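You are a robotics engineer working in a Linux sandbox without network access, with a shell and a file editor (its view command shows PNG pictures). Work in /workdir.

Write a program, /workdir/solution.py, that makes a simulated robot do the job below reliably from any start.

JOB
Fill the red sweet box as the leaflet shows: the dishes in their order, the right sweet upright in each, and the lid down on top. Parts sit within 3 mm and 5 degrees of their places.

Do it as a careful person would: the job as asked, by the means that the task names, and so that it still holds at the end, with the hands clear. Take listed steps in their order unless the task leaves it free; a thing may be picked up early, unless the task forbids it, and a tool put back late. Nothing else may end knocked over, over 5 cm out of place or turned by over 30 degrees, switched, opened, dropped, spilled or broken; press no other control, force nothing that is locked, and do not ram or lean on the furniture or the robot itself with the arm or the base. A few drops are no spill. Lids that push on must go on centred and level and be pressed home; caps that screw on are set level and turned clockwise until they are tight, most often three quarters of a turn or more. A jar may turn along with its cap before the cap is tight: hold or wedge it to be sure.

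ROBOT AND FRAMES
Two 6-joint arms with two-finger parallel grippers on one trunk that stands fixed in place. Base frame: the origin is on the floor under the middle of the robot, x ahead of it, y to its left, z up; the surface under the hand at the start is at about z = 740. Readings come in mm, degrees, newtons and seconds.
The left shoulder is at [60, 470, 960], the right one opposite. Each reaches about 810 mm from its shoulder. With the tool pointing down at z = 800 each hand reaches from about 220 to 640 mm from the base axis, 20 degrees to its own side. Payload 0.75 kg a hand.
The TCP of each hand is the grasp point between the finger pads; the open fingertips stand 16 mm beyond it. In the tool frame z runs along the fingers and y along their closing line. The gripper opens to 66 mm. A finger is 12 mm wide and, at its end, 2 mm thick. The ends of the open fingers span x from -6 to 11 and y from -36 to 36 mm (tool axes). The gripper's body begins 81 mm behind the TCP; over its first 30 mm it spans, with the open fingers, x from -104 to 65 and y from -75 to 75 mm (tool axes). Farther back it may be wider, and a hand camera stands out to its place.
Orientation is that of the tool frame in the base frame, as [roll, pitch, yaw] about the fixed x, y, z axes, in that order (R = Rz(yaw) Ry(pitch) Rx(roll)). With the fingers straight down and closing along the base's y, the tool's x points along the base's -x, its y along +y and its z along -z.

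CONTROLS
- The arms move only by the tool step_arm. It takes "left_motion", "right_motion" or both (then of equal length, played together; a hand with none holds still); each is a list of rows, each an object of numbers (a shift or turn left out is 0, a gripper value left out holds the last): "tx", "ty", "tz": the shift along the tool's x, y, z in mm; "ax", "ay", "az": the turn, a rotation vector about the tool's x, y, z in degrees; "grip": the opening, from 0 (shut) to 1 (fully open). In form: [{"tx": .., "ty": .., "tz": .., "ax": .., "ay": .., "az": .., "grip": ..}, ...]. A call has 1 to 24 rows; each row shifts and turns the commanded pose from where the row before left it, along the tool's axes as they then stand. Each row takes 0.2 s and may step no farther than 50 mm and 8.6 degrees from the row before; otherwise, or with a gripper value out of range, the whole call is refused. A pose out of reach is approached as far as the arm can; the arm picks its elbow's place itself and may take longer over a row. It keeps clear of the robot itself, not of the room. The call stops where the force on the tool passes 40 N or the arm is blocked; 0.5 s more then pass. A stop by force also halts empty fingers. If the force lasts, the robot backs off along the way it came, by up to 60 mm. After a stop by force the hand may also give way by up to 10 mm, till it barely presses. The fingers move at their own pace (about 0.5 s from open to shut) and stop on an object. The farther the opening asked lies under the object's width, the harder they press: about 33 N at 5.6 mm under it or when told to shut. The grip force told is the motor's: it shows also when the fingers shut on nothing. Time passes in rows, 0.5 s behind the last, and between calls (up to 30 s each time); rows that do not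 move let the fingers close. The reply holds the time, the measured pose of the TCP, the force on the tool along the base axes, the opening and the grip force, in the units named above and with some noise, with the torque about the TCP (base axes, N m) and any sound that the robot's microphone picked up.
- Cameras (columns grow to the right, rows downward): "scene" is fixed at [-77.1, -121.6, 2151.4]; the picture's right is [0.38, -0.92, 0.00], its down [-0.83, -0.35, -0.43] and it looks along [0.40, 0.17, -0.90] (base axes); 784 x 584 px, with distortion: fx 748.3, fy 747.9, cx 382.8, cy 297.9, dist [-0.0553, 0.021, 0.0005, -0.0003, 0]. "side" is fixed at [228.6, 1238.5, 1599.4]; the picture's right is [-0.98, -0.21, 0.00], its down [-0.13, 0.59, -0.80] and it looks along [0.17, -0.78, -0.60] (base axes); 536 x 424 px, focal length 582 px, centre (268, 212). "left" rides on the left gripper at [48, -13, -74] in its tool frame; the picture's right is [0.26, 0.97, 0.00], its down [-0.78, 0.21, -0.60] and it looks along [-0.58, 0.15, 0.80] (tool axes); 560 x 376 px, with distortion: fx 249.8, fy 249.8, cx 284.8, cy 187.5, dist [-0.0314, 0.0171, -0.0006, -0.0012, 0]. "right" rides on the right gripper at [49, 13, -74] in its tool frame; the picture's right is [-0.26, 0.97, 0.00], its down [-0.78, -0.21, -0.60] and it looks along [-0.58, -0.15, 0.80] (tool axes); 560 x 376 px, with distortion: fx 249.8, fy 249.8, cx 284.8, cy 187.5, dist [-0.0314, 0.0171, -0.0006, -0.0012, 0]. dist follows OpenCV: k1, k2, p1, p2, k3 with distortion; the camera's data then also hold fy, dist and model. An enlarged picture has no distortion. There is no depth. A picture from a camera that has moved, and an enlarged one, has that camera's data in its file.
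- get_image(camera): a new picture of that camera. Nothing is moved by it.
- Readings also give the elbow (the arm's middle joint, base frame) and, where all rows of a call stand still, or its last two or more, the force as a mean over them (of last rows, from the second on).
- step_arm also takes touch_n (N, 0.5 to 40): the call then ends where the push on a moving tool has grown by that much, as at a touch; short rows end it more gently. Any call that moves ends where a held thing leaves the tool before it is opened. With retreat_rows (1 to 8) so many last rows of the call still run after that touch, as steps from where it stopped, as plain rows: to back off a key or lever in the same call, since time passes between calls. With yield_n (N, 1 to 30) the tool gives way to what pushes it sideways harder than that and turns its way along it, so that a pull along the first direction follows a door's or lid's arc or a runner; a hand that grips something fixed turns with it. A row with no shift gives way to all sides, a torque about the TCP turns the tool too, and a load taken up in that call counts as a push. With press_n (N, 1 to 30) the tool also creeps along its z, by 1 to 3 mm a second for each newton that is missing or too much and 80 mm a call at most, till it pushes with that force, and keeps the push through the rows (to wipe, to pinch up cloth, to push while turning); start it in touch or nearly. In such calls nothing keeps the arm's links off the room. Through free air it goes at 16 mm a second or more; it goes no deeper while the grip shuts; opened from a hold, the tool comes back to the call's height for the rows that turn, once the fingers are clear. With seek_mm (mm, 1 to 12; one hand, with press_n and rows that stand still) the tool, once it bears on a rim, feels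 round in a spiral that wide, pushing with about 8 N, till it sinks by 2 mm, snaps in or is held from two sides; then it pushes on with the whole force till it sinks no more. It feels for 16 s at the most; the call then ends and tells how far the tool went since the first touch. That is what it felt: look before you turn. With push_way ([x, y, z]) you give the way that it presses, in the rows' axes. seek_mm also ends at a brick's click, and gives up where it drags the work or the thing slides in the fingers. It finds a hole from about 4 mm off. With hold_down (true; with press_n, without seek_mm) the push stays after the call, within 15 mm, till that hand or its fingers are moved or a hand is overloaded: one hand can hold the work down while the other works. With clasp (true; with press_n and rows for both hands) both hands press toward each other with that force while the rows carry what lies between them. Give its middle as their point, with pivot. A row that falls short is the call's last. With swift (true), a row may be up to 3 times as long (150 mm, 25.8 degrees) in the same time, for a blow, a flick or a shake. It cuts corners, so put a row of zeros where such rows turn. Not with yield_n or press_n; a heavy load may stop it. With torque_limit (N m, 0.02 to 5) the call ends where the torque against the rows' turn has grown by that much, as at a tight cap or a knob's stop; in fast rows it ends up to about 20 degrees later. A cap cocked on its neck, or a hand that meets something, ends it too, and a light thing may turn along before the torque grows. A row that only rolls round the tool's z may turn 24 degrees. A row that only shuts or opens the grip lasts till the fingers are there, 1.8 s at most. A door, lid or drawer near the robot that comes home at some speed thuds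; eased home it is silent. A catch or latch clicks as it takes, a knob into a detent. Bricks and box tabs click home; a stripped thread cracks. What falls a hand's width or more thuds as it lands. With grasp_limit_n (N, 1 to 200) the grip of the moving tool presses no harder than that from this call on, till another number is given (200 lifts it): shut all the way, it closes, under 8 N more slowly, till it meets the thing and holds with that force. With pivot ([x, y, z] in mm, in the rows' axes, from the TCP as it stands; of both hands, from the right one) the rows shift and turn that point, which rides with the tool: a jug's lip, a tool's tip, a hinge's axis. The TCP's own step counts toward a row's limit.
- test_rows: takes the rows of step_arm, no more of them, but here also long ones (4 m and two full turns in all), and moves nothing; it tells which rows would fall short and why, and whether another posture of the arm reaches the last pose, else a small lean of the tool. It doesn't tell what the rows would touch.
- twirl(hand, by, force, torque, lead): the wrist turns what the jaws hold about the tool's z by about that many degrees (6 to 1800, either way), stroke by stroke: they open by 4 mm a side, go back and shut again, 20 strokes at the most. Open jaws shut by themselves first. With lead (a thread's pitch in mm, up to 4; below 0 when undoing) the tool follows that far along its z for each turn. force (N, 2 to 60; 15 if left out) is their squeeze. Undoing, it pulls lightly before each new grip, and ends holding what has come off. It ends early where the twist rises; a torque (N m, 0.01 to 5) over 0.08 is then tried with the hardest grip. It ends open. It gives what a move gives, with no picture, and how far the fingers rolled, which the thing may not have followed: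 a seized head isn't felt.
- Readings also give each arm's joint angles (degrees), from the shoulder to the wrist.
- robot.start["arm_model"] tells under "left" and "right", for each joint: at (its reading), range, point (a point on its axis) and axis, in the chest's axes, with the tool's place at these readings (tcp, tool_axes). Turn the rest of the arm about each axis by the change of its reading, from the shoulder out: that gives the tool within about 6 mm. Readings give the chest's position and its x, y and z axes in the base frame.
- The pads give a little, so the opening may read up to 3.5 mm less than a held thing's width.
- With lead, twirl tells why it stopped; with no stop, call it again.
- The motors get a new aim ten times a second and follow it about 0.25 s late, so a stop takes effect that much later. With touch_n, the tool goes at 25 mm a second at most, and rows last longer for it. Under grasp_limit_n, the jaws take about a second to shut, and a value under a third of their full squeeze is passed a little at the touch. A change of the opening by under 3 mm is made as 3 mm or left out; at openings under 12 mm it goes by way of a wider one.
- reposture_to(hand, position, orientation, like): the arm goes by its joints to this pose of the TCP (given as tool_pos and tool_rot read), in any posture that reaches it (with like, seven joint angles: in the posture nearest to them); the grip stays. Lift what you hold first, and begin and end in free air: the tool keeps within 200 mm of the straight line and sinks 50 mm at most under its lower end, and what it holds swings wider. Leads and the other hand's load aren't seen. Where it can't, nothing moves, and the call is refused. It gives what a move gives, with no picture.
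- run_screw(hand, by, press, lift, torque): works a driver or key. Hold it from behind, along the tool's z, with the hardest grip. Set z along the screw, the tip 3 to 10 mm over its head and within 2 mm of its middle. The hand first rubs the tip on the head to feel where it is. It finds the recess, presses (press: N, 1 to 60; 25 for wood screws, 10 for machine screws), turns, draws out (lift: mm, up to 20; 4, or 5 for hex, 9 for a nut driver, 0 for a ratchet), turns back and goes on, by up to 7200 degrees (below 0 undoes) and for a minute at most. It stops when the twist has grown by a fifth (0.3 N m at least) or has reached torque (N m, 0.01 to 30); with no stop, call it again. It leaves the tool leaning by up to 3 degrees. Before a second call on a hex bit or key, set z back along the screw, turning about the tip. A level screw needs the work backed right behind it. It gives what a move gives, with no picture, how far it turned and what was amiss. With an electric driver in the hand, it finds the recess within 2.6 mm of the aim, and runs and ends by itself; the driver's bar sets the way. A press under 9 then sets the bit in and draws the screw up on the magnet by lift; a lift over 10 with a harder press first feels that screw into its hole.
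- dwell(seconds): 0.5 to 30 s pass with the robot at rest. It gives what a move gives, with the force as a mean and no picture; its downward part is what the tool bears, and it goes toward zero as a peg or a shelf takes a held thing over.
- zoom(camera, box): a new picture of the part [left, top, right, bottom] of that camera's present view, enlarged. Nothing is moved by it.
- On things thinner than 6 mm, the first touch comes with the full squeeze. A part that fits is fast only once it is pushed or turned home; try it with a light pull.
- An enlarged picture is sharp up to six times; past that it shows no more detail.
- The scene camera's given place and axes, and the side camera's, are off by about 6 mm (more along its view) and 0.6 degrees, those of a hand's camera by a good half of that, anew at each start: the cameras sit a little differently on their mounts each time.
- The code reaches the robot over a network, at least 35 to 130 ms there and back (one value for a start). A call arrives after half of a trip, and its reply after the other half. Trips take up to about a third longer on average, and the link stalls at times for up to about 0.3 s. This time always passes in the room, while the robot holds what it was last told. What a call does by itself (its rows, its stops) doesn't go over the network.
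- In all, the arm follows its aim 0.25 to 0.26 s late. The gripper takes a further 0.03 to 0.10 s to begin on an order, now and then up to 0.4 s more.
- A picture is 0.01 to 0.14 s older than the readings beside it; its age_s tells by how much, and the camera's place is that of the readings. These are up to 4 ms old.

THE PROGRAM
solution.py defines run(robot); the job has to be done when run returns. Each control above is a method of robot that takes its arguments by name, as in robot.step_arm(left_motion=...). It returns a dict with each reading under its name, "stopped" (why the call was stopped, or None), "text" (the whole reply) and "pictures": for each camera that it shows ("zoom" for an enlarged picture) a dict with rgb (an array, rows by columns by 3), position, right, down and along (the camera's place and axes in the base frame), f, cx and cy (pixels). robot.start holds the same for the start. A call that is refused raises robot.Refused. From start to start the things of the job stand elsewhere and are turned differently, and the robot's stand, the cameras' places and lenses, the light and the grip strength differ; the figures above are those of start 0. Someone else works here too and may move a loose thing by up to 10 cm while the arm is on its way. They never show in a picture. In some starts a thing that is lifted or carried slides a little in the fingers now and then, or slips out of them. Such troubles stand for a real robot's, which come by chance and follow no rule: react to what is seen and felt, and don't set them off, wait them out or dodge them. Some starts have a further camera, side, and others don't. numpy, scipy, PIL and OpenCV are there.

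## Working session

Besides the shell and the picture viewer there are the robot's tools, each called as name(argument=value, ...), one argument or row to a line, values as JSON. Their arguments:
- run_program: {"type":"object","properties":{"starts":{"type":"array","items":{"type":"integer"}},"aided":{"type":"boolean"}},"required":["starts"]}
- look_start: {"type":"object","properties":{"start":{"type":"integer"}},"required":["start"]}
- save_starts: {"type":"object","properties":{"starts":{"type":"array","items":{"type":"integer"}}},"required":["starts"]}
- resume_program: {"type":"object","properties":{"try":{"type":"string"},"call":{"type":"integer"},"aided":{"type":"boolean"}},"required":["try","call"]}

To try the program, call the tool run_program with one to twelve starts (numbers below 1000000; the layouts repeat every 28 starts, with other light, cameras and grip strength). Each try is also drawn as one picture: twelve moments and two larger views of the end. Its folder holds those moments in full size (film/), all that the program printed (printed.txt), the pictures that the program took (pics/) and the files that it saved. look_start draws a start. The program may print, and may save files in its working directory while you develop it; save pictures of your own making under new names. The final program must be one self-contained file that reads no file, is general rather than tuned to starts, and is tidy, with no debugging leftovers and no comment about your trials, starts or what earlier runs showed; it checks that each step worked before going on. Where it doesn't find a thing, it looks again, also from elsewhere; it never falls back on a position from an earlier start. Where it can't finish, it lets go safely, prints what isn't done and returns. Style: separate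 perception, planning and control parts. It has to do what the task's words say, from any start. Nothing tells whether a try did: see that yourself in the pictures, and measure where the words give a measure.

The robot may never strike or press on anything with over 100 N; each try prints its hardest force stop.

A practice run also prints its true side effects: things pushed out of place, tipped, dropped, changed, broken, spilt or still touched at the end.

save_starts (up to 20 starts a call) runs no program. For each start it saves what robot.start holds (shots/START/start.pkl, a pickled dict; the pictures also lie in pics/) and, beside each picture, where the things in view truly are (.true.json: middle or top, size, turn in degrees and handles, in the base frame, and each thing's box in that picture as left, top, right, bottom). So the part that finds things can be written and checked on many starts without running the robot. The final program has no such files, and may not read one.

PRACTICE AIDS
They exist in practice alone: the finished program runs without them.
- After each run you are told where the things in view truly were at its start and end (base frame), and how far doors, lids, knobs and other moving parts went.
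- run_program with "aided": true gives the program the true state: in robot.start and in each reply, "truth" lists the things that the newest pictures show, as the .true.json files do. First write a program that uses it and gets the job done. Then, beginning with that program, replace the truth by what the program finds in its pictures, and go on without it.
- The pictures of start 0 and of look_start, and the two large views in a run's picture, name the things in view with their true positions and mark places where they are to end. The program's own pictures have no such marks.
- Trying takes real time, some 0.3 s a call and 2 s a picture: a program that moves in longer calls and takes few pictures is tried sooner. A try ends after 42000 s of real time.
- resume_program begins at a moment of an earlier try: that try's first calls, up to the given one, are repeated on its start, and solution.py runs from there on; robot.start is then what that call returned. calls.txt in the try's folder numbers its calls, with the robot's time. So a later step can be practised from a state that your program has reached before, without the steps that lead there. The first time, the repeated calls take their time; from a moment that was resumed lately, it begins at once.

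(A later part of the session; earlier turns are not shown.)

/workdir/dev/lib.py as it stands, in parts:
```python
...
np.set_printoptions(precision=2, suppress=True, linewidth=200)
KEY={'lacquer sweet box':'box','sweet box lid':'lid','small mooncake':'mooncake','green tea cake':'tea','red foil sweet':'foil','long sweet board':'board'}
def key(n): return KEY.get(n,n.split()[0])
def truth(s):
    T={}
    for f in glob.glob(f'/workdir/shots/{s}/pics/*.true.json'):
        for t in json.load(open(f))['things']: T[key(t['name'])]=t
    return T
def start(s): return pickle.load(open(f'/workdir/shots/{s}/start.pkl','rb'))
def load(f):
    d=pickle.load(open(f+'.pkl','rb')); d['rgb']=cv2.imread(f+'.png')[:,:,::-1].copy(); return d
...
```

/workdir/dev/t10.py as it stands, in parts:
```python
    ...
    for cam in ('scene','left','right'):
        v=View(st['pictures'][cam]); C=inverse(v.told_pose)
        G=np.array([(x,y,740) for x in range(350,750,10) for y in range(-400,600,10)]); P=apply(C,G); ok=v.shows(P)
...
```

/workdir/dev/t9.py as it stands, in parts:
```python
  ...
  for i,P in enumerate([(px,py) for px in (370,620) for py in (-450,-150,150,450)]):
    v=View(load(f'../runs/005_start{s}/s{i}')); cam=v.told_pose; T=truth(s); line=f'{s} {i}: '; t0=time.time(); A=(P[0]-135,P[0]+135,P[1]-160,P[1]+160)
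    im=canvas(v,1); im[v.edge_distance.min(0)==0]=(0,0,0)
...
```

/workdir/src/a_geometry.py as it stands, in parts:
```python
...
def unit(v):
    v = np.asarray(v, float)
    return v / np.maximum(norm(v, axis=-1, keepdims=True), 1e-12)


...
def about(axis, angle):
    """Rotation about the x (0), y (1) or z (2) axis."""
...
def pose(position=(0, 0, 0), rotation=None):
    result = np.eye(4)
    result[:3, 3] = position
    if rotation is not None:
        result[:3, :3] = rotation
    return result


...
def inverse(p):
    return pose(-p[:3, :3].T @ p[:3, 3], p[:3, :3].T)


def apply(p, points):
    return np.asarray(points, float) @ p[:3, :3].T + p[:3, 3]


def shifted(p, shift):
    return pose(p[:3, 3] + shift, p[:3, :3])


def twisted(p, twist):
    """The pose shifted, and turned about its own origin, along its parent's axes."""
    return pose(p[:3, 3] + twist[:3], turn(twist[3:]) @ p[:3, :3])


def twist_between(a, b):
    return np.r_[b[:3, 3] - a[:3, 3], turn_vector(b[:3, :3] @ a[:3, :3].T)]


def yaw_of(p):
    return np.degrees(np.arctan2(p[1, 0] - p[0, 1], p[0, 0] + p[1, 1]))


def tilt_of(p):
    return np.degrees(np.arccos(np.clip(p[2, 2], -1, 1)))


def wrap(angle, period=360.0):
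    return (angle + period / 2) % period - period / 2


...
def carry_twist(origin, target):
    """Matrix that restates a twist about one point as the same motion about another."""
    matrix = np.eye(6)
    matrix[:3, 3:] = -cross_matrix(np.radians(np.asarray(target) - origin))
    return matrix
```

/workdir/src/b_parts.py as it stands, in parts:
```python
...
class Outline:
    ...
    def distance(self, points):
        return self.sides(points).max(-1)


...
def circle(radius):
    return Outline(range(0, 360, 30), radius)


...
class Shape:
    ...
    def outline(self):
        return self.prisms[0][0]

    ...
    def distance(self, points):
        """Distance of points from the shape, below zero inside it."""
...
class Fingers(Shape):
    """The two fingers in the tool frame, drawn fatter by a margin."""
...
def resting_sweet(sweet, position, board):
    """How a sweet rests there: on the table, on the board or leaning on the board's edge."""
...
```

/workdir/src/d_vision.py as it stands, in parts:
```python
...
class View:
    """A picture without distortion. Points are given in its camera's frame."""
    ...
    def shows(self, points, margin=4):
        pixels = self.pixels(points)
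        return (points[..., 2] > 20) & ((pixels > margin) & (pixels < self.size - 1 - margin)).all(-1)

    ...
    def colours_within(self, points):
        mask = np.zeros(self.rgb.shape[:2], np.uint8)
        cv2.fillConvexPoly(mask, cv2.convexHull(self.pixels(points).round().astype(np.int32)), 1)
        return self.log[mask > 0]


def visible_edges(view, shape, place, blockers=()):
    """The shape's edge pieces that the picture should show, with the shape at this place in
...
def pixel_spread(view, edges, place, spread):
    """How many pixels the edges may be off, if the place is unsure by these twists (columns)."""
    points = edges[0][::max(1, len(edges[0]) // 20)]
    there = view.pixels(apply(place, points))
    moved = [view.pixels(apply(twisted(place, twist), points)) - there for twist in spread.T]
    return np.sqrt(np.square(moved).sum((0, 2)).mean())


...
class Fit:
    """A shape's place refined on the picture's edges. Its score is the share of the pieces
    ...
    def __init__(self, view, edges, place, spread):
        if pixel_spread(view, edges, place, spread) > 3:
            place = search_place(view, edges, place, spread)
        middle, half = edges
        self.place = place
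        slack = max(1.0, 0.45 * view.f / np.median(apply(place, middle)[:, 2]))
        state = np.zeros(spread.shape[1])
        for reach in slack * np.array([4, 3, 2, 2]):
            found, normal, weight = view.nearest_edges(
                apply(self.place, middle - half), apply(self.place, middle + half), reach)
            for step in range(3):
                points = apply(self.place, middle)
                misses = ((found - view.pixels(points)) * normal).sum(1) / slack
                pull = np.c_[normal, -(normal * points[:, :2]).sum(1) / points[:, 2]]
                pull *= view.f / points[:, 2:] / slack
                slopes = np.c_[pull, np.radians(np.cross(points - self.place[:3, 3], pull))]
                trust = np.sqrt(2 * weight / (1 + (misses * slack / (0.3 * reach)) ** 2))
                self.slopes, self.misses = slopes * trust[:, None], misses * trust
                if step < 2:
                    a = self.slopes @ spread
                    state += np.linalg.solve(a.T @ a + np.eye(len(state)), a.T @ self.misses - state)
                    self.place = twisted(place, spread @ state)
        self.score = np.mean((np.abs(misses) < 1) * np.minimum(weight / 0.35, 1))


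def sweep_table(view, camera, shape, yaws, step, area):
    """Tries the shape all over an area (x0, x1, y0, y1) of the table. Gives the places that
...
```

View /workdir/dev/m1.png

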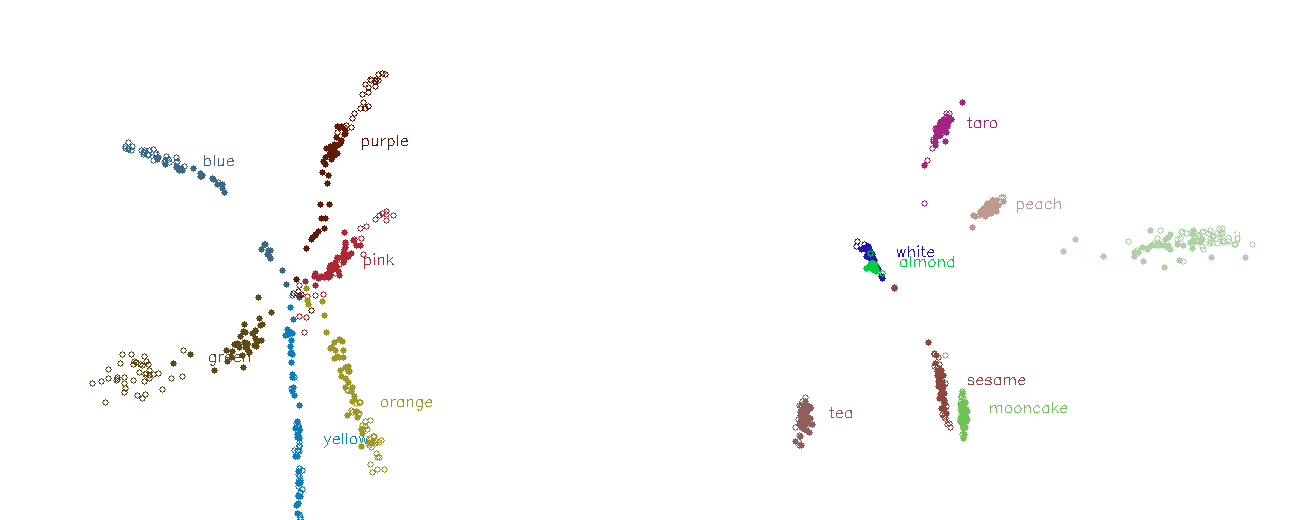

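```bash
cd /workdir; cat > src/c_kinematics.py <<'E'


# ======================================================================================
# Kinematics of the arms
# ======================================================================================

HANDS = ("left", "right")
SHOULDER = {"left": np.array([60.0, 470.0, 960.0]), "right": np.array([60.0, -470.0, 960.0])}
JOINT_SIGNS = {"left": np.array([-1, 1, 1, -1, 1, -1]), "right": np.ones(6)}
JOINT_LOW = np.array([-110.0, -70.0, 30.0, -100.0, 18.0, -165.0])
JOINT_HIGH = np.array([110.0, 66.0, 165.0, 100.0, 118.0, 165.0])
UPPER_ARM = np.array([60.0, 0.0, 300.0])
FOREARM = 300.0
TOOL = pose((200.0, 0.0, 0.0), about(1, 90))
LINKS = (((0, 0, 0), 2, 0), ((0, 0, 0), 1, 0), (UPPER_ARM, 1, -90),  # offset, axis, zero
         ((FOREARM, 0, 0), 0, 0), ((0, 0, 0), 1, 0), ((0, 0, 0), 0, 0))


def forward(joints):
    """The tool's pose from the shoulder, and a point and the axis of each joint."""
    place, points, axes = np.eye(4), [], []
    for (offset, axis, zero), angle in zip(LINKS, joints):
        place = place @ pose(offset, about(axis, angle + zero))
        points.append(place[:3, 3])
        axes.append(place[:3, axis])
    return place @ TOOL, np.array(points), np.array(axes)


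def joint_slopes(tool, points, axes):
    """The tool's twist for a degree of each joint."""
    return np.c_[np.radians(np.cross(axes, tool[:3, 3] - points)), axes].T


def backward(tool):
    """The joints for a pose from the shoulder; the arm is straight where it is too far."""
    x, y, z = tool[:3, 3] - tool[:3, 2] * TOOL[0, 3]
    upper, span = norm(UPPER_ARM), norm((x, y, z))
    cosines = ((upper ** 2 + span ** 2 - FOREARM ** 2) / (2 * upper * span),
               (FOREARM ** 2 + span ** 2 - upper ** 2) / (2 * FOREARM * span))
    at_shoulder, at_wrist = np.degrees(np.arccos(np.clip(cosines, -1, 1)))
    waist, rise, crank = np.degrees(np.arctan2((y, z, UPPER_ARM[0]),
                                               (x, np.hypot(x, y), UPPER_ARM[2])))
    wrist = (about(2, waist) @ about(1, at_wrist - rise)).T @ tool[:3, :3] @ TOOL[:3, :3].T
    return np.r_[waist, 90 - rise - at_shoulder - crank, at_shoulder + at_wrist + crank,
                 np.degrees(np.arctan2((wrist[1, 0], norm(wrist[0, 1:]), wrist[0, 1]),
                                       (-wrist[2, 0], wrist[0, 0], wrist[0, 2])))]


def told_tool_pose(readings, hand):
    roll, pitch, yaw = readings[hand + "_tool_rot"]
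    return pose(readings[hand + "_tool_pos"], about(2, yaw) @ about(1, pitch) @ about(0, roll))


def told_joints(readings, hand):
    """The joint readings, made finer by the reading of the tool's pose."""
    joints = np.delete(readings[hand + "_joint angles"], 2) * JOINT_SIGNS[hand]
    chain = forward(joints)
    miss = twist_between(shifted(chain[0], SHOULDER[hand]), told_tool_pose(readings, hand))
    weights = np.repeat((0.3, 1.0), 3)
    slopes = joint_slopes(*chain) * weights[:, None]
    return joints + np.linalg.solve(slopes.T @ slopes + np.eye(6), slopes.T @ (miss * weights))
E
cd dev; cat > t11.py <<'E'
from lib import *
for run in ('005_start3','005_start12'):
    L=pickle.load(open(f'../runs/{run}/log.pkl','rb'))
    for h in HANDS:
        E=[];Q=[]
        for r in L:
            if r['hand']!=h: continue
            q=np.delete(r[h+'_joint angles'],2)*JOINT_SIGNS[h]; T=shifted(forward(q)[0],SHOULDER[h]); e=twist_between(T,told_tool_pose(r,h)); E.append(np.r_[e,T[:3,:3].T@e[:3]]); Q.append(told_joints(r,h)-q)
            assert abs(backward(forward(q)[0])-q).max()<1e-6,(q,)
        print(run,h,np.mean(E,0),np.std(E,0),np.std(Q,0))
    print(np.std([r['chest position'] for r in L],0),np.mean([r['chest position'] for r in L],0), np.std([r['right_tool_pos']+r['right_tool_rot']+r['right_joint angles'] for r in L[30:60]],0))
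print({(s,tuple(np.round(start(s)['chest position']))) [1] for s in range(20)}, {truth(s)['box']['foot_top_z'][0] for s in list(range(20))+list(range(28,48))})
print([(truth(s)['box']['centre'][:2],truth(s+28)['box']['centre'][:2]) for s in range(3)], truth(47)['sesame'])
E
python t11.py
```

```text
005_start3 left [-0.37  0.2   0.46 -0.01 -0.01  0.05  0.    0.05 -0.55] [0.25 0.33 0.35 0.05 0.06 0.05 0.37 0.38 0.31] [0.03 0.03 0.02 0.02 0.02 0.02]
005_start3 right [-0.31 -0.28  0.47  0.03  0.   -0.04  0.11  0.03 -0.57] [0.22 0.27 0.37 0.06 0.05 0.06 0.27 0.36 0.35] [0.03 0.03 0.02 0.03 0.02 0.02]
[0. 0. 0.] [  0.    0.  959.8] [0.02 0.02 0.   0.   0.   0.   0.   0.   0.   0.   0.   0.   0.  ]
005_start12 left [-0.34  0.23  0.34 -0.01  0.    0.05 -0.11  0.04 -0.39] [0.26 0.31 0.34 0.05 0.06 0.05 0.39 0.38 0.32] [0.03 0.03 0.02 0.02 0.02 0.02]
005_start12 right [-0.34 -0.19  0.4   0.03 -0.01 -0.05  0.12  0.12 -0.45] [0.24 0.27 0.32 0.05 0.06 0.06 0.38 0.3  0.29] [0.03 0.03 0.02 0.02 0.02 0.02]
[0. 0. 0.] [  0.1   0.  960.2] [0.04 0.05 0.   0.05 0.   0.   0.   0.03 0.   0.   0.   0.   0.  ]
{(np.float64(0.0), np.float64(0.0), np.float64(960.0))} {740.0}
[([552.0, 136.0], [552.0, 136.0]), ([531.0, 8.0], [531.0, 8.0]), ([523.0, 72.0], [523.0, 72.0])] {'name': 'sesame ball', 'centre': [441.0, -111.0, 755.0], 'size': [30.0, 30.0, 26.0], 'yaw': 95.0, 'tilt': 102, 'foot_top_z': [735.0, 775.0], 'box': [-4, 49, 20, 74]}
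```

```bash
cd /workdir; python - <<'E'
s=open('src/c_kinematics.py').read()
s=s[:s.index('def told_joints')]+'''def told_joints(readings, hand):
    return backward(shifted(told_tool_pose(readings, hand), -SHOULDER[hand]))
'''
s=s.replace('pose((200.0,','pose((199.5,')
open('src/c_kinematics.py','w').write(s)
E
timeout 500 python dev/t4.py | grep -A1 ' comp rms' | grep 'off'
```

```text
     off[ 0.35  0.39  1.35 -2.21  0.79  1.65] comp[ 0.    0.05 -0.58  0.    0.77 -0.  ] basef[ 1.57  0.29  3.25  0.26 -0.3  -0.35] mountf[ 2.41 -1.4  -6.08  0.03 -0.16 -1.59]
     off[-0.11  0.27 -0.06  0.09  0.41  1.41] comp[ 0.   -0.03  0.26  1.08  0.54  0.  ] basef[ 4.3  -0.98  6.82  0.26 -0.02 -0.11] mountf[-3.53  3.16  0.42  0.07 -0.2   1.1 ]
     off[ 0.32 -0.2   0.82 -2.11  0.76  1.26] comp[ 0.    0.03 -0.46 -0.2   0.66  0.  ] basef[-0.44 -0.18  2.41  0.47  0.29 -0.32] mountf[-6.49 -0.94 11.72  0.01  0.13 -1.05]
     off[ 0.16 -0.09 -0.47 -0.73 -1.36  0.59] comp[-0.   -0.02  0.03 -0.27  0.29  0.  ] basef[-4.87 -2.32 -0.4  -0.03  0.41  0.16] mountf[-3.25  3.89  0.93 -0.06  0.17  0.23]
```

```bash
cd /workdir; cat > src/e_world.py <<'E'


# ======================================================================================
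# Perception: one Kalman filter over a tree of frames (arms, cameras and things)
# ======================================================================================

DRIFT = np.array([0.7, 0.7, 0.7, 0.3, 0.3, 0.3])  # what the arm's error model leaves over
DRIFT_RANGE = 60.0                                # joint travel over which that changes


def both_axes(rotation):
    return np.kron(np.eye(2), rotation)


class Rigid:
    def __init__(self, local):
        self.local = local

    def state(self):
        return self.local, np.eye(6)

    def correct(self, change):
        self.local = twisted(self.local, change)


class Linkage:
    """An arm whose true joint angles differ from the readings with posture and load."""

    SIGMAS = np.r_[[1.6] * 6, [0.9] * 12, 0.0, 0.2, 0.5, 1.0, 1.0, 0.0]

    def __init__(self):
        self.joints = np.zeros(6)
        self.errors = np.zeros(len(self.SIGMAS))

    @staticmethod
    def basis(joints):
        tool, points, axes = forward(joints)
        weights = ((2, 0.3 * points[1] + 0.7 * points[2], 7.7),  # joints that bear it, where, N
                   (3, 0.45 * points[2] + 0.55 * points[3], 7.3),
                   (6, points[4] + 85 * tool[:3, 2], 7.4))
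        torques = sum((np.cross(where - points, -weight / 1000 * UP) * axes).sum(1)
                      * (np.arange(6) < count) for count, where, weight in weights)
        angles = np.radians(joints)
        return np.hstack([np.diag(v) for v in (np.ones(6), np.sin(angles), np.cos(angles), torques)])

    def state(self):
        basis = self.basis(self.joints)
        chain = forward(self.joints + basis @ self.errors)
        return chain[0], joint_slopes(*chain) @ basis

    def correct(self, change):
        self.errors = self.errors + change

    def tool_at(self, joints):
        return forward(joints + self.basis(joints) @ self.errors)[0]

    def joints_for(self, tool):
        joints = true = backward(tool)
        for _ in range(2):
            joints = true - self.basis(joints) @ self.errors
        return joints


class World:
    def __init__(self):
        self.nodes, self.parents, self.spans = {}, {}, {}
        self.cov = np.zeros((0, 0))
        self.openings = {}
        for hand in HANDS:
            self.put(hand + " shoulder", None, pose(SHOULDER[hand]), (3, 3, 3, 0.3, 0.3, 0.3))
            self.add(hand + " arm", hand + " shoulder", Linkage(), Linkage.SIGMAS)
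            self.put(hand + " wrist", hand + " arm", pose(), (2, 2, 2, 0.7, 0.7, 0.7))
            self.put(hand, hand + " wrist", pose(), DRIFT)

    @property
    def things(self):
        return [name for name in SHAPES if name in self.nodes]

    def children(self, parent):
        return [name for name in self.things if self.parents[name] == parent]

    def add(self, name, parent, node, sigmas):
        if name not in self.spans:
            self.spans[name] = slice(len(self.cov), len(self.cov) + len(sigmas))
            self.cov = np.pad(self.cov, (0, len(sigmas)))
        self.nodes[name], self.parents[name] = node, parent
        self.cov[self.spans[name]] = self.cov[:, self.spans[name]] = 0
        self.loosen(name, sigmas)

    def put(self, name, parent, local, sigmas):
        self.add(name, parent, Rigid(local), sigmas)

    def hand_over(self, name, parent, sigmas):
        self.put(name, parent, self.place(name, parent), sigmas)

    def forget(self, name):
        for child in self.children(name):
            self.forget(child)
        self.nodes.pop(name, None)

    def loosen(self, name, sigmas):
        self.cov[self.spans[name], self.spans[name]] += np.diag(np.square(sigmas))

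    def read(self, readings):
        for hand in HANDS:
            joints = told_joints(readings, hand)
            kept = np.exp(-norm(joints - self.joints(hand)) / DRIFT_RANGE)
            self.nodes[hand + " arm"].joints = joints
            self.openings[hand] = readings[hand + "_opening"]
            self.nodes[hand].correct((kept - 1) * twist_between(pose(), self.nodes[hand].local))
            self.cov[self.spans[hand]] *= kept
            self.cov[:, self.spans[hand]] *= kept
            self.loosen(hand, DRIFT * np.sqrt(1 - kept ** 2))

    def frame(self, name):
        """A frame's pose in the base frame, and its twist for each unit of the state."""
        if name is None:
            return pose(), np.zeros((6, len(self.cov)))
        outer, slopes = self.frame(self.parents[name])
        local, own = self.nodes[name].state()
        place = outer @ local
        slopes = carry_twist(outer[:3, 3], place[:3, 3]) @ slopes
        slopes[:, self.spans[name]] += both_axes(outer[:3, :3]) @ own
        return place, slopes

    def relation(self, name, seen_from):
        (place, slopes), (outer, outer_slopes) = self.frame(name), self.frame(seen_from)
        slopes = slopes - carry_twist(outer[:3, 3], place[:3, 3]) @ outer_slopes
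        return inverse(outer) @ place, both_axes(outer[:3, :3].T) @ slopes

    def place(self, name, seen_from=None):
        return self.relation(name, seen_from)[0]

    def doubt(self, name, seen_from):
        slopes = self.relation(name, seen_from)[1]
        return slopes @ self.cov @ slopes.T

    def update(self, slopes, misses, noise, gate=np.inf):
        """Takes in a measurement, unless it is more surprising than the gate allows."""
        total = slopes @ self.cov @ slopes.T + noise
        if misses @ np.linalg.solve(total, misses) > gate:
            return False
        gain = np.linalg.solve(total, slopes @ self.cov).T
        self.cov -= gain @ total @ gain.T
        self.cov = (self.cov + self.cov.T) / 2
        for name, node in self.nodes.items():
            node.correct(gain[self.spans[name]] @ misses)
        return True

    def joints(self, hand):
        return self.nodes[hand + " arm"].joints

    def arm_parts(self, hand):
        return (self.nodes[hand + " shoulder"].local, self.nodes[hand + " arm"],
                self.nodes[hand + " wrist"].local @ self.nodes[hand].local)

    def tool_at(self, hand, joints):
        shoulder, arm, wrist = self.arm_parts(hand)
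        return shoulder @ arm.tool_at(joints) @ wrist

    def joints_for(self, hand, tool):
        """The joint readings at which the tool truly has this pose."""
        shoulder, arm, wrist = self.arm_parts(hand)
        return arm.joints_for(inverse(shoulder) @ tool @ inverse(wrist))

    def clearance(self, points, names):
        result = points[..., 2] - TABLE_Z
        for name in names:
            result = np.minimum(result, SHAPES[name].distance(apply(inverse(self.place(name)), points)))
        return result

    def beyond_outline(self, name, points):
        return SHAPES[name].outline.distance(apply(inverse(self.place(name)), points))

    def beyond_table(self, points):
        return TABLE_ROUND_BOARD.distance(apply(inverse(self.place("board")), points))

    def resting(self, name, place):
        """The parent and the pose of a thing that rests at this spot."""
        shape, spot = SHAPES[name], place[:3, 3]
        standing = shape.standing(*spot[:2], yaw_of(place))
        if name != "box" and "box" in self.nodes and self.beyond_outline("box", spot) < -10:
            if name == "lid":
                return "box", shifted(standing, UP * BOX_FLANGE)
            return "box", shifted(standing, UP * (BOX_FLOOR + DISH_FLOOR * (name in SWEETS)))
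        if name in SWEETS:
            return None, resting_sweet(shape, spot, self.place("board"))
        return None, standing
E
cat > src/f_eyes.py <<'E'


# ======================================================================================
# Perception: colours, tracking known things and finding missing ones
# ======================================================================================

# Colours as differences from the table's wood: log red/green, log blue/green, log brightness.
FAN_HUES = {"pink": (0.35, 0.22), "purple": (0.25, 0.75), "blue": (-0.6, 0.6),
            "green": (-0.6, -0.38), "yellow": (0.05, -0.9), "orange": (0.36, -0.7)}
SWEET_COLOURS = {"mooncake": (0.34, -0.62, -0.72), "tea": (-0.38, -0.62, -0.55),
                 "taro": (0.24, 0.72, -0.42), "foil": (1.35, 0.2, -1.1),
                 "sesame": (0.23, -0.47, -0.38), "peach": (0.47, 0.35, -0.18),
                 "almond": (-0.06, 0.09, 0.1)}
GLARE = np.array([-0.13, 0.24])

WORK_AREA = (170.0, 890.0, -660.0, 800.0)
SEARCH_ORDER = (  # names, the turns to try, the step in mm
    (("leaflet",), np.arange(-36, 37, 1.5), 4.0), (("lid",), range(0, 60, 3), 3.0),
    (("box",), range(0, 60, 3), 3.0), (("board",), range(-27, 28), 3.0),
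    (FANS, range(0, 360, 5), 2.0), (("white",), range(0, 60, 6), 2.0), (SWEETS, (0,), 1.5))
LARGE_THINGS = ("leaflet", "lid", "box", "board")
GOOD_FIT = 0.55


def tint(log_colours):
    red, green, blue = log_colours.T
    return np.stack([red - green, blue - green, (red + green + blue) / 3], -1)


def square_root(cov):
    values, vectors = np.linalg.eigh(cov)
    return vectors * np.sqrt(np.maximum(values, 0))


class Shot:
    """One picture, read against what is known of the world."""

    def __init__(self, world, camera, view):
        self.world, self.view = world, view
        self.camera = camera + " camera"
        self.hand = camera if camera in HANDS else None
        self.scores = {}

    def seen(self, name):
        return self.scores.get(name, 0) > GOOD_FIT

    def places(self):
        """The known things that may be in the picture, in the camera's frame."""
        to_camera = inverse(self.world.place(self.camera))
        places = {name: to_camera @ self.world.place(name) for name in self.world.things}
        return {name: place for name, place in places.items()
                if self.view.shows(apply(place, SHAPES[name].faces.mean(1)), -200).any()}

    def blockers(self, places):
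        faces = {name: apply(place, SHAPES[name].faces) for name, place in places.items()}
        if self.hand:
            faces[self.hand] = apply(self.world.place(self.hand, self.camera),
                                     Fingers(self.world.openings[self.hand], 1.8).faces)
        return faces

    def edges(self, name, place, blockers):
        others = [faces for other, faces in blockers.items() if other != name]
        return visible_edges(self.view, SHAPES[name], place, others)

    def spread(self, name, size):
        floor = np.repeat((1.0, min(2.0, 60 / size)), 3)
        return square_root(2 * self.world.doubt(name, self.camera) + np.diag(floor ** 2))

    def take_in(self, name, fit, edges, coarseness=1.0, gate=np.inf):
        """Hands a fit to the filter, with the errors that all its edges have in common."""
        place, slopes = self.world.relation(name, self.camera)
        points = apply(fit.place, edges[0])
        middle, size = points.mean(0), max(norm(points.std(0)), 3.0)
        across = coarseness * np.hypot(0.12, 0.2 * norm(middle) / self.view.f)
        common = np.c_[np.diag(np.repeat((across, np.degrees(across / size)), 3)),
                       np.r_[middle * across / size, 0, 0, 0]]
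        basis, rows = np.linalg.qr(fit.slopes)
        common = rows @ carry_twist(middle, fit.place[:3, 3]) @ common
        misses = rows @ twist_between(place, fit.place) + basis.T @ fit.misses
        return self.world.update(rows @ slopes, misses, np.eye(6) + common @ common.T, gate)

    def study_fingers(self):
        shape, place = Fingers(self.world.openings[self.hand]), self.world.place(self.hand, self.camera)
        edges = visible_edges(self.view, shape, place)
        fit = Fit(self.view, edges, place, self.spread(self.hand, 200))
        if fit.score > GOOD_FIT:
            self.take_in(self.hand, fit, edges)
        self.scores[self.hand] = fit.score

    def align(self):
        """Finds the camera's place from all things at once, where it is still unsure."""
        places = self.places()
        blockers = self.blockers(places)
        found = {name: self.edges(name, place, blockers) for name, place in places.items()
                 if self.world.parents[name] not in HANDS}
        if sum(len(edges[0]) for edges in found.values()) < 40:
            return
        anchor = max(found, key=lambda name: len(found[name][0]))
        into = {name: inverse(places[anchor]) @ places[name] for name in found}
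        edges = (np.vstack([apply(into[name], found[name][0]) for name in found]),
                 np.vstack([found[name][1] @ into[name][:3, :3].T for name in found]))
        spread = self.spread(anchor, 200)
        if pixel_spread(self.view, edges, places[anchor], spread) > 10:
            fit = Fit(self.view, edges, places[anchor], spread)
            if fit.score > 0.45:
                self.take_in(anchor, fit, edges, coarseness=8.0)

    def track(self, name, blockers):
        place = self.world.place(name, self.camera)
        edges = self.edges(name, place, blockers)
        if len(edges[0]) < (8 if name in SWEETS else 14):
            return
        if np.median(apply(place, edges[0])[:, 2]) > (1.6 if self.hand else 3.0) * self.view.f:
            return
        fit = Fit(self.view, edges, place, self.spread(name, SHAPES[name].radius))
        self.scores[name] = fit.score
        coarseness = 1.0 if name in DISHES + ("box", "lid") else 2.5
        if self.seen(name) and not self.take_in(name, fit, edges, coarseness, gate=30):
            if fit.score < 0.7:
                self.scores[name] = 0.0
                return
            self.world.loosen(name, (2, 2, 1, 1, 1, 2))
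            if self.hand:
                self.world.loosen(self.hand, DRIFT)
            self.take_in(name, fit, edges, coarseness)

    def study(self, names=None):
        """Refines the places of the known things, and of the camera with them."""
        if self.hand:
            self.align()
        places = self.places()
        blockers = self.blockers(places)
        for name in sorted(places, key=lambda n: (n in SWEETS, n in ("board", "leaflet"),
                                                  norm(places[n][:3, 3]) / SHAPES[n].radius)):
            if names is None or name in names:
                self.track(name, blockers)
        return self

    @functools.cached_property
    def wood(self):
        x0, x1, y0, y1 = WORK_AREA
        spots = np.mgrid[x0:x1:8, y0:y1:8, TABLE_Z:TABLE_Z + 1].reshape(3, -1).T
        points = apply(inverse(self.world.place(self.camera)), spots)
        shown = self.view.shows(points)
        bare = shown.copy()
        for name in self.world.things:
            bare &= self.world.beyond_outline(name, spots) > 12
        if "board" in self.world.things:
            bare &= self.world.beyond_table(spots) < -8
        columns, rows = self.view.pixels(points[bare if bare.sum() > 20 else shown]).astype(int).T
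        return np.median(tint(self.view.log[rows, columns]), axis=0)

    def likeness(self, names, place):
        """For each of these names, from 0 to 1, how well the colours at this place suit it."""
        shape = SHAPES[names[0]]
        patch = circle(10).corners(z=4) if names[0] in SWEETS else shape.outline.corners(3, shape.top)
        colours = tint(self.view.colours_within(apply(place, patch))) - self.wood
        if len(colours) < 20:
            return [0.0] * len(names)
        if names[0] in SWEETS:
            known = np.array([SWEET_COLOURS[name] for name in names])
            slack = (0.04, 0.06, 0.2) + np.abs(known) * (0.15, 0.15, 0.0)
            return 1 / (1 + (((colours.mean(0) - known) / slack) ** 2).sum(1) / 6)
        hues = colours[:, :2]
        glare = np.clip(hues @ GLARE / (GLARE @ GLARE), 0, 1)
        vivid = norm(hues - np.outer(glare, GLARE), axis=1) > 0.15
        if names[0] in FANS:
            votes = (hues[vivid] @ unit([FAN_HUES[name] for name in FANS]).T).argmax(1)
            return [np.sum(votes == FANS.index(name)) / max(len(votes), 0.15 * len(hues))
                    for name in names]
        if names[0] in ("white", "board"):
            return [min(1.0, 1.3 * np.mean(~vivid & (glare > 0.2)))]
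        return [1.0]

    def is_vacant(self, name, place):
        """Whether a missing thing could lie here, with the known things where they are."""
        world, spot = self.world, place[:3, 3]
        if "board" in world.things and world.beyond_table(spot) > 0:
            return False
        holders = ("board", "box") + DISHES * (name in SWEETS) + SWEETS * (name not in SWEETS)
        return all(world.beyond_outline(other, spot) > 8 for other in world.things
                   if other not in holders and world.parents[other] not in HANDS)

    def sightings(self, names, yaws, step, area):
        """Looks for things of one kind in an area: gives merit, name and pose of each match."""
        camera = self.world.place(self.camera)
        blockers = self.blockers(self.places())
        spread = both_axes(camera[:3, :3].T) * (step, step, 2, 0.5, 0.5, 2)
        spots = sweep_table(self.view, camera, SHAPES[names[0]], list(yaws), step, area)
        spots = (spot for spot in spots if self.is_vacant(names[0], spot))
        for spot in itertools.islice(spots, 12):
            for name, likeness in zip(names, self.likeness(names, inverse(camera) @ spot)):
                place = inverse(camera) @ self.world.resting(name, spot)[1]
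                edges = self.edges(name, place, blockers) if likeness > 0.3 else ((),)
                if len(edges[0]) >= (10 if name in SWEETS else 30):
                    fit = Fit(self.view, edges, place, spread)
                    if fit.score > GOOD_FIT:
                        yield fit.score * likeness, name, camera @ fit.place


class Eyes:
    def __init__(self, robot, world):
        self.robot, self.world = robot, world
        self.lenses = {}
        for camera in ("scene",) + HANDS:
            view = View(robot.get_image(camera=camera)["pictures"][camera])
            self.lenses[camera] = view
            if camera in HANDS:
                mount = inverse(told_tool_pose(robot.start, camera)) @ view.told_pose
                world.put(camera + " camera", camera, mount, (5, 4, 7, 0.4, 0.4, 0.4))
            else:
                world.put("scene camera", None, view.told_pose, (7, 7, 14, 0.6, 0.6, 0.6))

    def shoot(self, camera, points=None):
        """A picture, enlarged round these points (base frame) if any are given."""
        if points is not None:
            lens = self.lenses[camera]
            pixels = lens.pixels(apply(inverse(self.world.place(camera + " camera")), points))
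            low, high = np.clip((pixels.min(0), pixels.max(0)), 0, lens.size)
            size = lens.size * max(*((high - low) / lens.size), 1 / 6)
            if size[0] < 0.9 * lens.size[0]:
                low = np.clip((low + high - size) / 2, 0, lens.size - size)
                reply = self.robot.zoom(camera=camera, box=[int(v) for v in (*low, *(low + size))])
                return Shot(self.world, camera, View(reply["pictures"]["zoom"]))
        return Shot(self.world, camera, View(self.robot.get_image(camera=camera)["pictures"][camera]))

    def look(self, camera, name=None, margin=15.0):
        """Studies a picture of the camera, enlarged round the thing if one is named."""
        if name is None:
            return self.shoot(camera).study()
        shape = SHAPES[name]
        corners = np.vstack([shape.outline.corners(-margin, z) for z in (-shape.waist, shape.top)])
        return self.shoot(camera, apply(self.world.place(name), corners)).study()

    def look_at_fingers(self, hand):
        self.shoot(hand).study_fingers()
        tips = list(itertools.product((-14, 16), (-46, 46), (-10, 20)))
        self.shoot(hand, apply(self.world.place(hand), tips)).study_fingers()

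    def discover(self, wanted, shots):
        """Adds those of the wanted things that show in the shots, each given with its area."""
        for group, yaws, step in SEARCH_ORDER:
            names = [name for name in group if name in wanted and name not in self.world.things]
            if not names:
                continue
            found = [(*sighting, shot) for shot, area in shots
                     for sighting in shot.sightings(names, yaws, step, area)]
            for _, name, place, shot in sorted(found, key=lambda sighting: -sighting[0]):
                if name not in self.world.things and shot.is_vacant(name, place):
                    self.settle(name, place, 25.0)
                    if not shot.study([name]).seen(name):
                        self.world.forget(name)

    def settle(self, name, place, doubt):
        """Notes a thing as resting about at this place."""
        parent, rest = self.world.resting(name, place)
        sigmas = (doubt, doubt, 0.15, 0.1, 0.1, 2.0)
        if name in SWEETS:
            near_board = -8 < self.world.beyond_outline("board", rest[:3, 3]) < 22
            sigmas = (doubt, doubt, 2.5 if near_board else 0.7, 2.0, 2.0, 0.0)
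        elif parent or name == "leaflet":
            sigmas = (doubt, doubt, 2.0, 2.0, 2.0, 2.0)
        self.world.put(name, parent, inverse(self.world.place(parent)) @ rest, sigmas)

    def survey(self, wanted):
        """Checks all known things with the scene camera and finds the missing ones."""
        whole = self.shoot("scene")
        self.discover([name for name in wanted if name in LARGE_THINGS], [(whole, WORK_AREA)])
        x0, x1, y0, y1 = WORK_AREA
        tiles = []
        for xs, ys in itertools.product(itertools.pairwise(np.linspace(x0, x1, 4)),
                                        itertools.pairwise(np.linspace(y0, y1, 6))):
            corners = itertools.product(np.add(xs, (-55, 55)), np.add(ys, (-55, 55)), [TABLE_Z + 15])
            tiles.append((self.shoot("scene", list(corners)).study(), np.r_[xs, ys] + (-6, 6, -6, 6)))
        self.discover([name for name in wanted if name not in LARGE_THINGS], tiles)
E
python - <<'E'
s=open('/workdir/src/d_vision.py').read()
s=s.replace("self.score = np.mean((np.abs(misses) < 1) * np.minimum(weight / 0.35, 1))","self.score = np.mean(np.minimum(weight / 0.35, 1) / (1 + (misses / 1.3) ** 4))")
open('/workdir/src/d_vision.py','w').write(s)
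E
cd dev; cat > t12.py <<'E'
from lib import *
for s in (3,12):
    t0=time.time(); W=World(); v=View(load(f'../runs/005_start{s}/s')); W.put("scene camera", None, v.told_pose, (7, 7, 14, 0.6, 0.6, 0.6))
    E=Eyes.__new__(Eyes); E.world=W
    E.discover(LARGE_THINGS,[(Shot(W,'scene',v),WORK_AREA)]); print(W.things,time.time()-t0)
    tiles=[(Shot(W,'scene',View(load(f'../runs/005_start{s}/s{i}'))).study(),(P[0]-135,P[0]+135,P[1]-160,P[1]+160)) for i,P in enumerate([(px,py) for px in (370,620) for py in (-450,-150,150,450)])]
    E.discover(DISHES+SWEETS,tiles); T=truth(s); print(time.time()-t0)
    sc={k:round(float(v),2) for t,_ in tiles for k,v in t.scores.items()}
    def rep():
      for k in T:
        if k in W.things: p=W.place(k); print(k,sc.get(k),p[:2,3]-T[k]['centre'][:2],round(p[2,3]-740,1),round(wrap(yaw_of(p)-T[k]['yaw'],SHAPES[k].symmetry or 1e-3),1),round(tilt_of(p)),T[k]['tilt'],end=' | ')
        else: print(k,'MISSING')
      print()
    rep()
    for h in HANDS:
        for i,f in enumerate(sorted(glob.glob(f'../runs/005_start{s}/{h}??.pkl'))[:10]):
            d=load(f[:-4]); v=View(d); W.read(d['read']); t0=time.time()
            if i==0: W.put(h+" camera", h, inverse(told_tool_pose(d['read'],h))@v.told_pose, (5, 4, 7, 0.4, 0.4, 0.4))
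            sh=Shot(W,h,v)
            if i<2: sh.study_fingers()
            p0=W.place(h); sh.study(); print(h,i,twist_between(p0,W.place(h)),' '.join(f'{k}{int(100*v)}' for k,v in sh.scores.items()),round(time.time()-t0,1))
    rep()
E
python t12.py
```

```text
['box', 'lid', 'board', 'leaflet'] 3.649836301803589
13.511571407318115
box 0.93 [-9.98  1.06] -0.0 0.1 0 0 | white 0.96 [-8.52  3.23] -0.0 -0.5 0 0 | pink 0.88 [-7.32  3.61] -0.0 -0.0 0 0 | yellow 0.98 [-8.08  2.91] -0.0 -0.8 0 0 | green 0.9 [-7.84  0.75] -0.0 0.1 0 0 | blue 0.92 [-8.24  3.86] -0.0 -0.5 0 0 | orange 0.91 [-7.59  1.41] -0.0 -0.3 0 0 | purple 0.94 [-5.48  2.46] -0.0 -1.0 0 0 | mooncake 0.97 [-9.95  1.48] 14.4 -0.0 19 20 | tea 0.97 [-10.88   2.01] 9.0 -0.0 1 0 | taro 0.91 [-12.69   0.66] 12.1 0.0 14 13 | foil 0.72 [-9.7   1.83] 14.0 0.0 0 0 | sesame 0.91 [-12.28   0.69] 17.0 -0.0 0 0 | almond 0.81 [-13.27   1.37] 8.5 -0.0 0 0 | peach 0.94 [-10.05   1.85] 13.2 -0.0 16 19 | lid 0.98 [-11.69   0.08] 0.0 0.1 0 0 | 
left 0 [-8.77 -1.15 13.92  1.34 -0.24 -0.15] left89 box94 white85 board80 foil81 0.3
left 1 [ 5.58 11.04 -5.01  1.61 -0.99  1.48] left96 box90 lid93 board92 sesame94 0.3
left 2 [ 0.32  1.28  0.09 -0.23  0.07  0.2 ] box89 mooncake87 peach94 0.2
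left 3 [-1.9   1.45 -1.36 -0.03  0.21  0.12] box90 0.2
left 4 [ 5.72 -3.96  6.18 -0.12 -0.37 -0.82] pink85 purple89 yellow92 orange85 green64 0.2
left 5 [-2.07  0.9   0.18 -0.25  0.33  0.56] blue79 yellow90 orange93 green82 white92 0.2
left 6 [ 0.73  0.09  0.4   0.04 -0.2   0.17] box91 leaflet98 0.2
left 7 [ 0.01 -1.    0.27  0.1  -0.14  0.09] box94 orange92 yellow98 leaflet98 0.2
left 8 [-0.83 -0.08 -0.31  0.61 -0.    0.24] box88 lid91 leaflet99 0.2
left 9 [ 0.19 -1.08  0.38 -0.05 -0.07 -0.08] box93 orange94 yellow96 leaflet99 0.2
right 0 [-7.32 -4.31  1.47  1.82  2.23 -1.53] right99 lid86 leaflet85 board94 sesame90 peach78 0.4
right 1 [ 1.16  1.83  0.23 -0.03 -0.41 -0.27] right96 lid88 leaflet93 board97 mooncake83 peach75 tea89 0.4
right 2 [-0.83 -1.41 -0.32 -0.02 -0.25 -0.06] lid99 box83 board80 leaflet99 mooncake79 tea94 foil60 0.2
right 3 [ 0.07  0.44  0.86  0.22 -0.03  0.04] lid85 0.2
right 4 [-0.23 -0.56 -0.25  0.04  0.12 -0.08] lid86 sesame76 0.2
right 5 [-0.75 -0.31 -0.22 -0.2   0.15 -0.18] lid89 sesame86 0.3
right 6 [ 0.36  0.19  0.    0.12  0.07 -0.15] lid86 mooncake81 0.2
right 7 [-0.56  1.11  0.57 -0.03 -0.18  0.14] lid90 box89 orange79 mooncake98 tea90 0.3
right 8 [-0.17 -0.01 -0.07 -0.   -0.03  0.1 ] lid99 box85 board83 mooncake86 tea90 foil65 0.2
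right 9 [ 0.26  0.29 -0.16  0.01 -0.05 -0.11] lid89 box87 peach93 tea88 0.3
box 0.93 [-6.21  0.37] -0.1 0.4 0 0 | white 0.96 [-5.54  1.54] -0.0 -0.1 0 0 | pink 0.88 [-5.52  2.8 ] 0.0 0.2 0 0 | yellow 0.98 [-5.78  1.52] 0.0 -0.5 0 0 | green 0.9 [-4.86  1.26] 0.0 0.4 0 0 | blue 0.92 [-6.1  2.4] 0.0 -0.1 0 0 | orange 0.91 [-4.98  0.97] 0.0 -0.1 0 0 | purple 0.94 [-3.83  2.76] -0.1 -0.8 0 0 | mooncake 0.97 [-5.85 -0.19] 14.1 0.0 19 20 | tea 0.97 [-7.15 -0.13] 9.1 -0.0 2 0 | taro 0.91 [-6.82 -1.44] 12.1 0.0 14 13 | foil 0.72 [-6.24  0.32] 14.7 0.0 1 0 | sesame 0.91 [-6.85 -1.22] 17.5 0.0 0 0 | almond 0.81 [-7.1  -0.48] 8.5 0.0 0 0 | peach 0.94 [-5.64 -0.07] 13.2 0.0 16 19 | lid 0.98 [-6.08 -1.12] -0.0 0.4 0 0 | 
['box', 'lid', 'board', 'leaflet'] 4.66414475440979
15.469762563705444
box 0.99 [-4.07  2.01] -0.0 -0.1 0 0 | white 0.92 [-4.46  1.61] 0.0 -0.2 0 0 | pink 0.92 [-5.89  2.88] 0.0 0.5 0 0 | yellow 0.9 [-5.42  2.61] -0.0 0.2 0 0 | green 0.86 [-4.8   2.51] -0.0 0.2 3 0 | blue 0.97 [-6.43  2.91] -0.0 0.3 0 0 | orange 0.9 [-6.    3.13] -0.0 -0.3 0 0 | purple 0.94 [-6.17  3.91] -0.0 0.6 0 0 | mooncake 0.98 [-2.58  1.26] 15.5 0.0 1 0 | tea 0.95 [-3.3   1.38] 15.0 0.0 0 0 | taro 0.93 [-1.27  0.5 ] 9.0 0.0 1 0 | foil 0.72 [-4.8   1.28] 14.0 0.0 0 0 | sesame 0.94 [-1.31  0.78] 11.0 0.0 0 0 | almond 0.94 [-4.36  1.51] 12.0 0.0 12 15 | peach 1.0 [-4.    0.97] 16.0 0.0 0 0 | lid 1.0 [-2.41  2.31] 0.0 0.6 0 0 | 
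left 0 [-10.17   0.75  -1.37  -0.39   1.86  -0.34] left99 blue81 pink88 purple90 orange85 yellow90 green77 0.3
left 1 [ 3.86 -5.98  4.81 -0.37 -0.53 -0.22] left98 box86 orange98 pink94 yellow89 0.3
left 2 [-3.22 -0.05 -6.47  0.77  0.18  0.71] box89 board86 tea96 foil84 peach94 almond76 0.3
left 3 [ 0.43  0.11 -0.08  0.36 -0.14 -0.05] box94 white94 board92 tea91 foil75 0.2
left 4 [-0.05  0.21  0.03 -0.02  0.19 -0.02] box96 white88 board98 tea98 foil78 0.2
left 5 [-0.12  0.27  0.07  0.05 -0.1  -0.11] box88 lid94 leaflet99 board96 foil82 tea89 peach95 almond88 mooncake89 0.2
left 6 [-1.77  0.51 -1.89  0.13 -0.36 -0.3 ] yellow84 pink83 orange66 white91 0.2
left 7 [-0.44  0.87  0.75  0.17  0.33  0.75] box94 board88 peach95 0.2
left 8 [-0.    0.48 -0.3  -0.01  0.14  0.2 ] box89 leaflet99 tea94 peach96 almond87 0.2
left 9 [-0.24 -0.65  0.11  0.17  0.05  0.05] box87 lid83 board92 peach93 almond89 mooncake90 0.2
right 0 [-1.44  8.1   4.66  1.   -1.13  0.98] right99 lid98 board97 mooncake84 almond86 sesame92 0.3
right 1 [ 2.35 -1.95 -1.55 -0.13 -0.19 -0.36] right98 lid95 box92 white91 board98 almond94 peach89 tea96 foil96 0.3
right 2 [-0.9  -0.04  0.09  0.19  0.04 -0.12] lid99 box94 white88 board99 leaflet99 almond89 0.2
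right 3 [ 0.43 -0.57 -0.31 -0.03  0.03  0.11] lid99 box96 almond80 peach90 0.2
right 4 [-0.56  0.31 -0.46 -0.12  0.01  0.09] lid95 almond88 0.2
right 5 [ 0.02  0.04 -0.33 -0.03 -0.04 -0.13] lid95 box98 0.2
right 6 [0.15 0.08 0.23 0.03 0.05 0.07] lid92 mooncake97 0.2
right 7 [ 0.08  0.22  0.    0.05  0.04 -0.03] lid94 box86 0.2
right 8 [-0.16 -0.39 -0.13  0.08  0.12 -0.12] lid99 box95 white88 leaflet99 board91 mooncake83 peach89 tea96 foil96 0.2
right 9 [ 0.    0.05 -0.31 -0.11 -0.06  0.06] lid96 leaflet99 0.2
box 0.99 [-0.26  2.89] -0.1 -0.1 0 0 | white 0.92 [-0.9   2.41] 0.0 -0.3 0 0 | pink 0.92 [-2.45  4.46] -0.1 0.6 0 0 | yellow 0.9 [-2.36  3.7 ] -0.1 0.3 0 0 | green 0.86 [-1.07  3.96] 0.1 0.2 3 0 | blue 0.97 [-3.23  4.35] 0.1 0.4 0 0 | orange 0.9 [-2.32  4.07] 0.1 -0.2 0 0 | purple 0.94 [-2.49  5.71] -0.0 0.7 0 0 | mooncake 0.98 [1.35 1.72] 15.8 0.0 0 0 | tea 0.95 [0.14 1.91] 15.6 -0.0 1 0 | taro 0.93 [2.85 1.08] 9.0 -0.0 1 0 | foil 0.72 [-1.21  1.91] 14.8 -0.0 0 0 | sesame 0.94 [2.81 1.47] 10.9 0.0 0 0 | almond 0.94 [-0.32  1.9 ] 12.1 -0.0 10 15 | peach 1.0 [-0.2   1.54] 15.4 -0.0 1 0 | lid 1.0 [1.6  2.93] 0.1 0.7 0 0 | 
```

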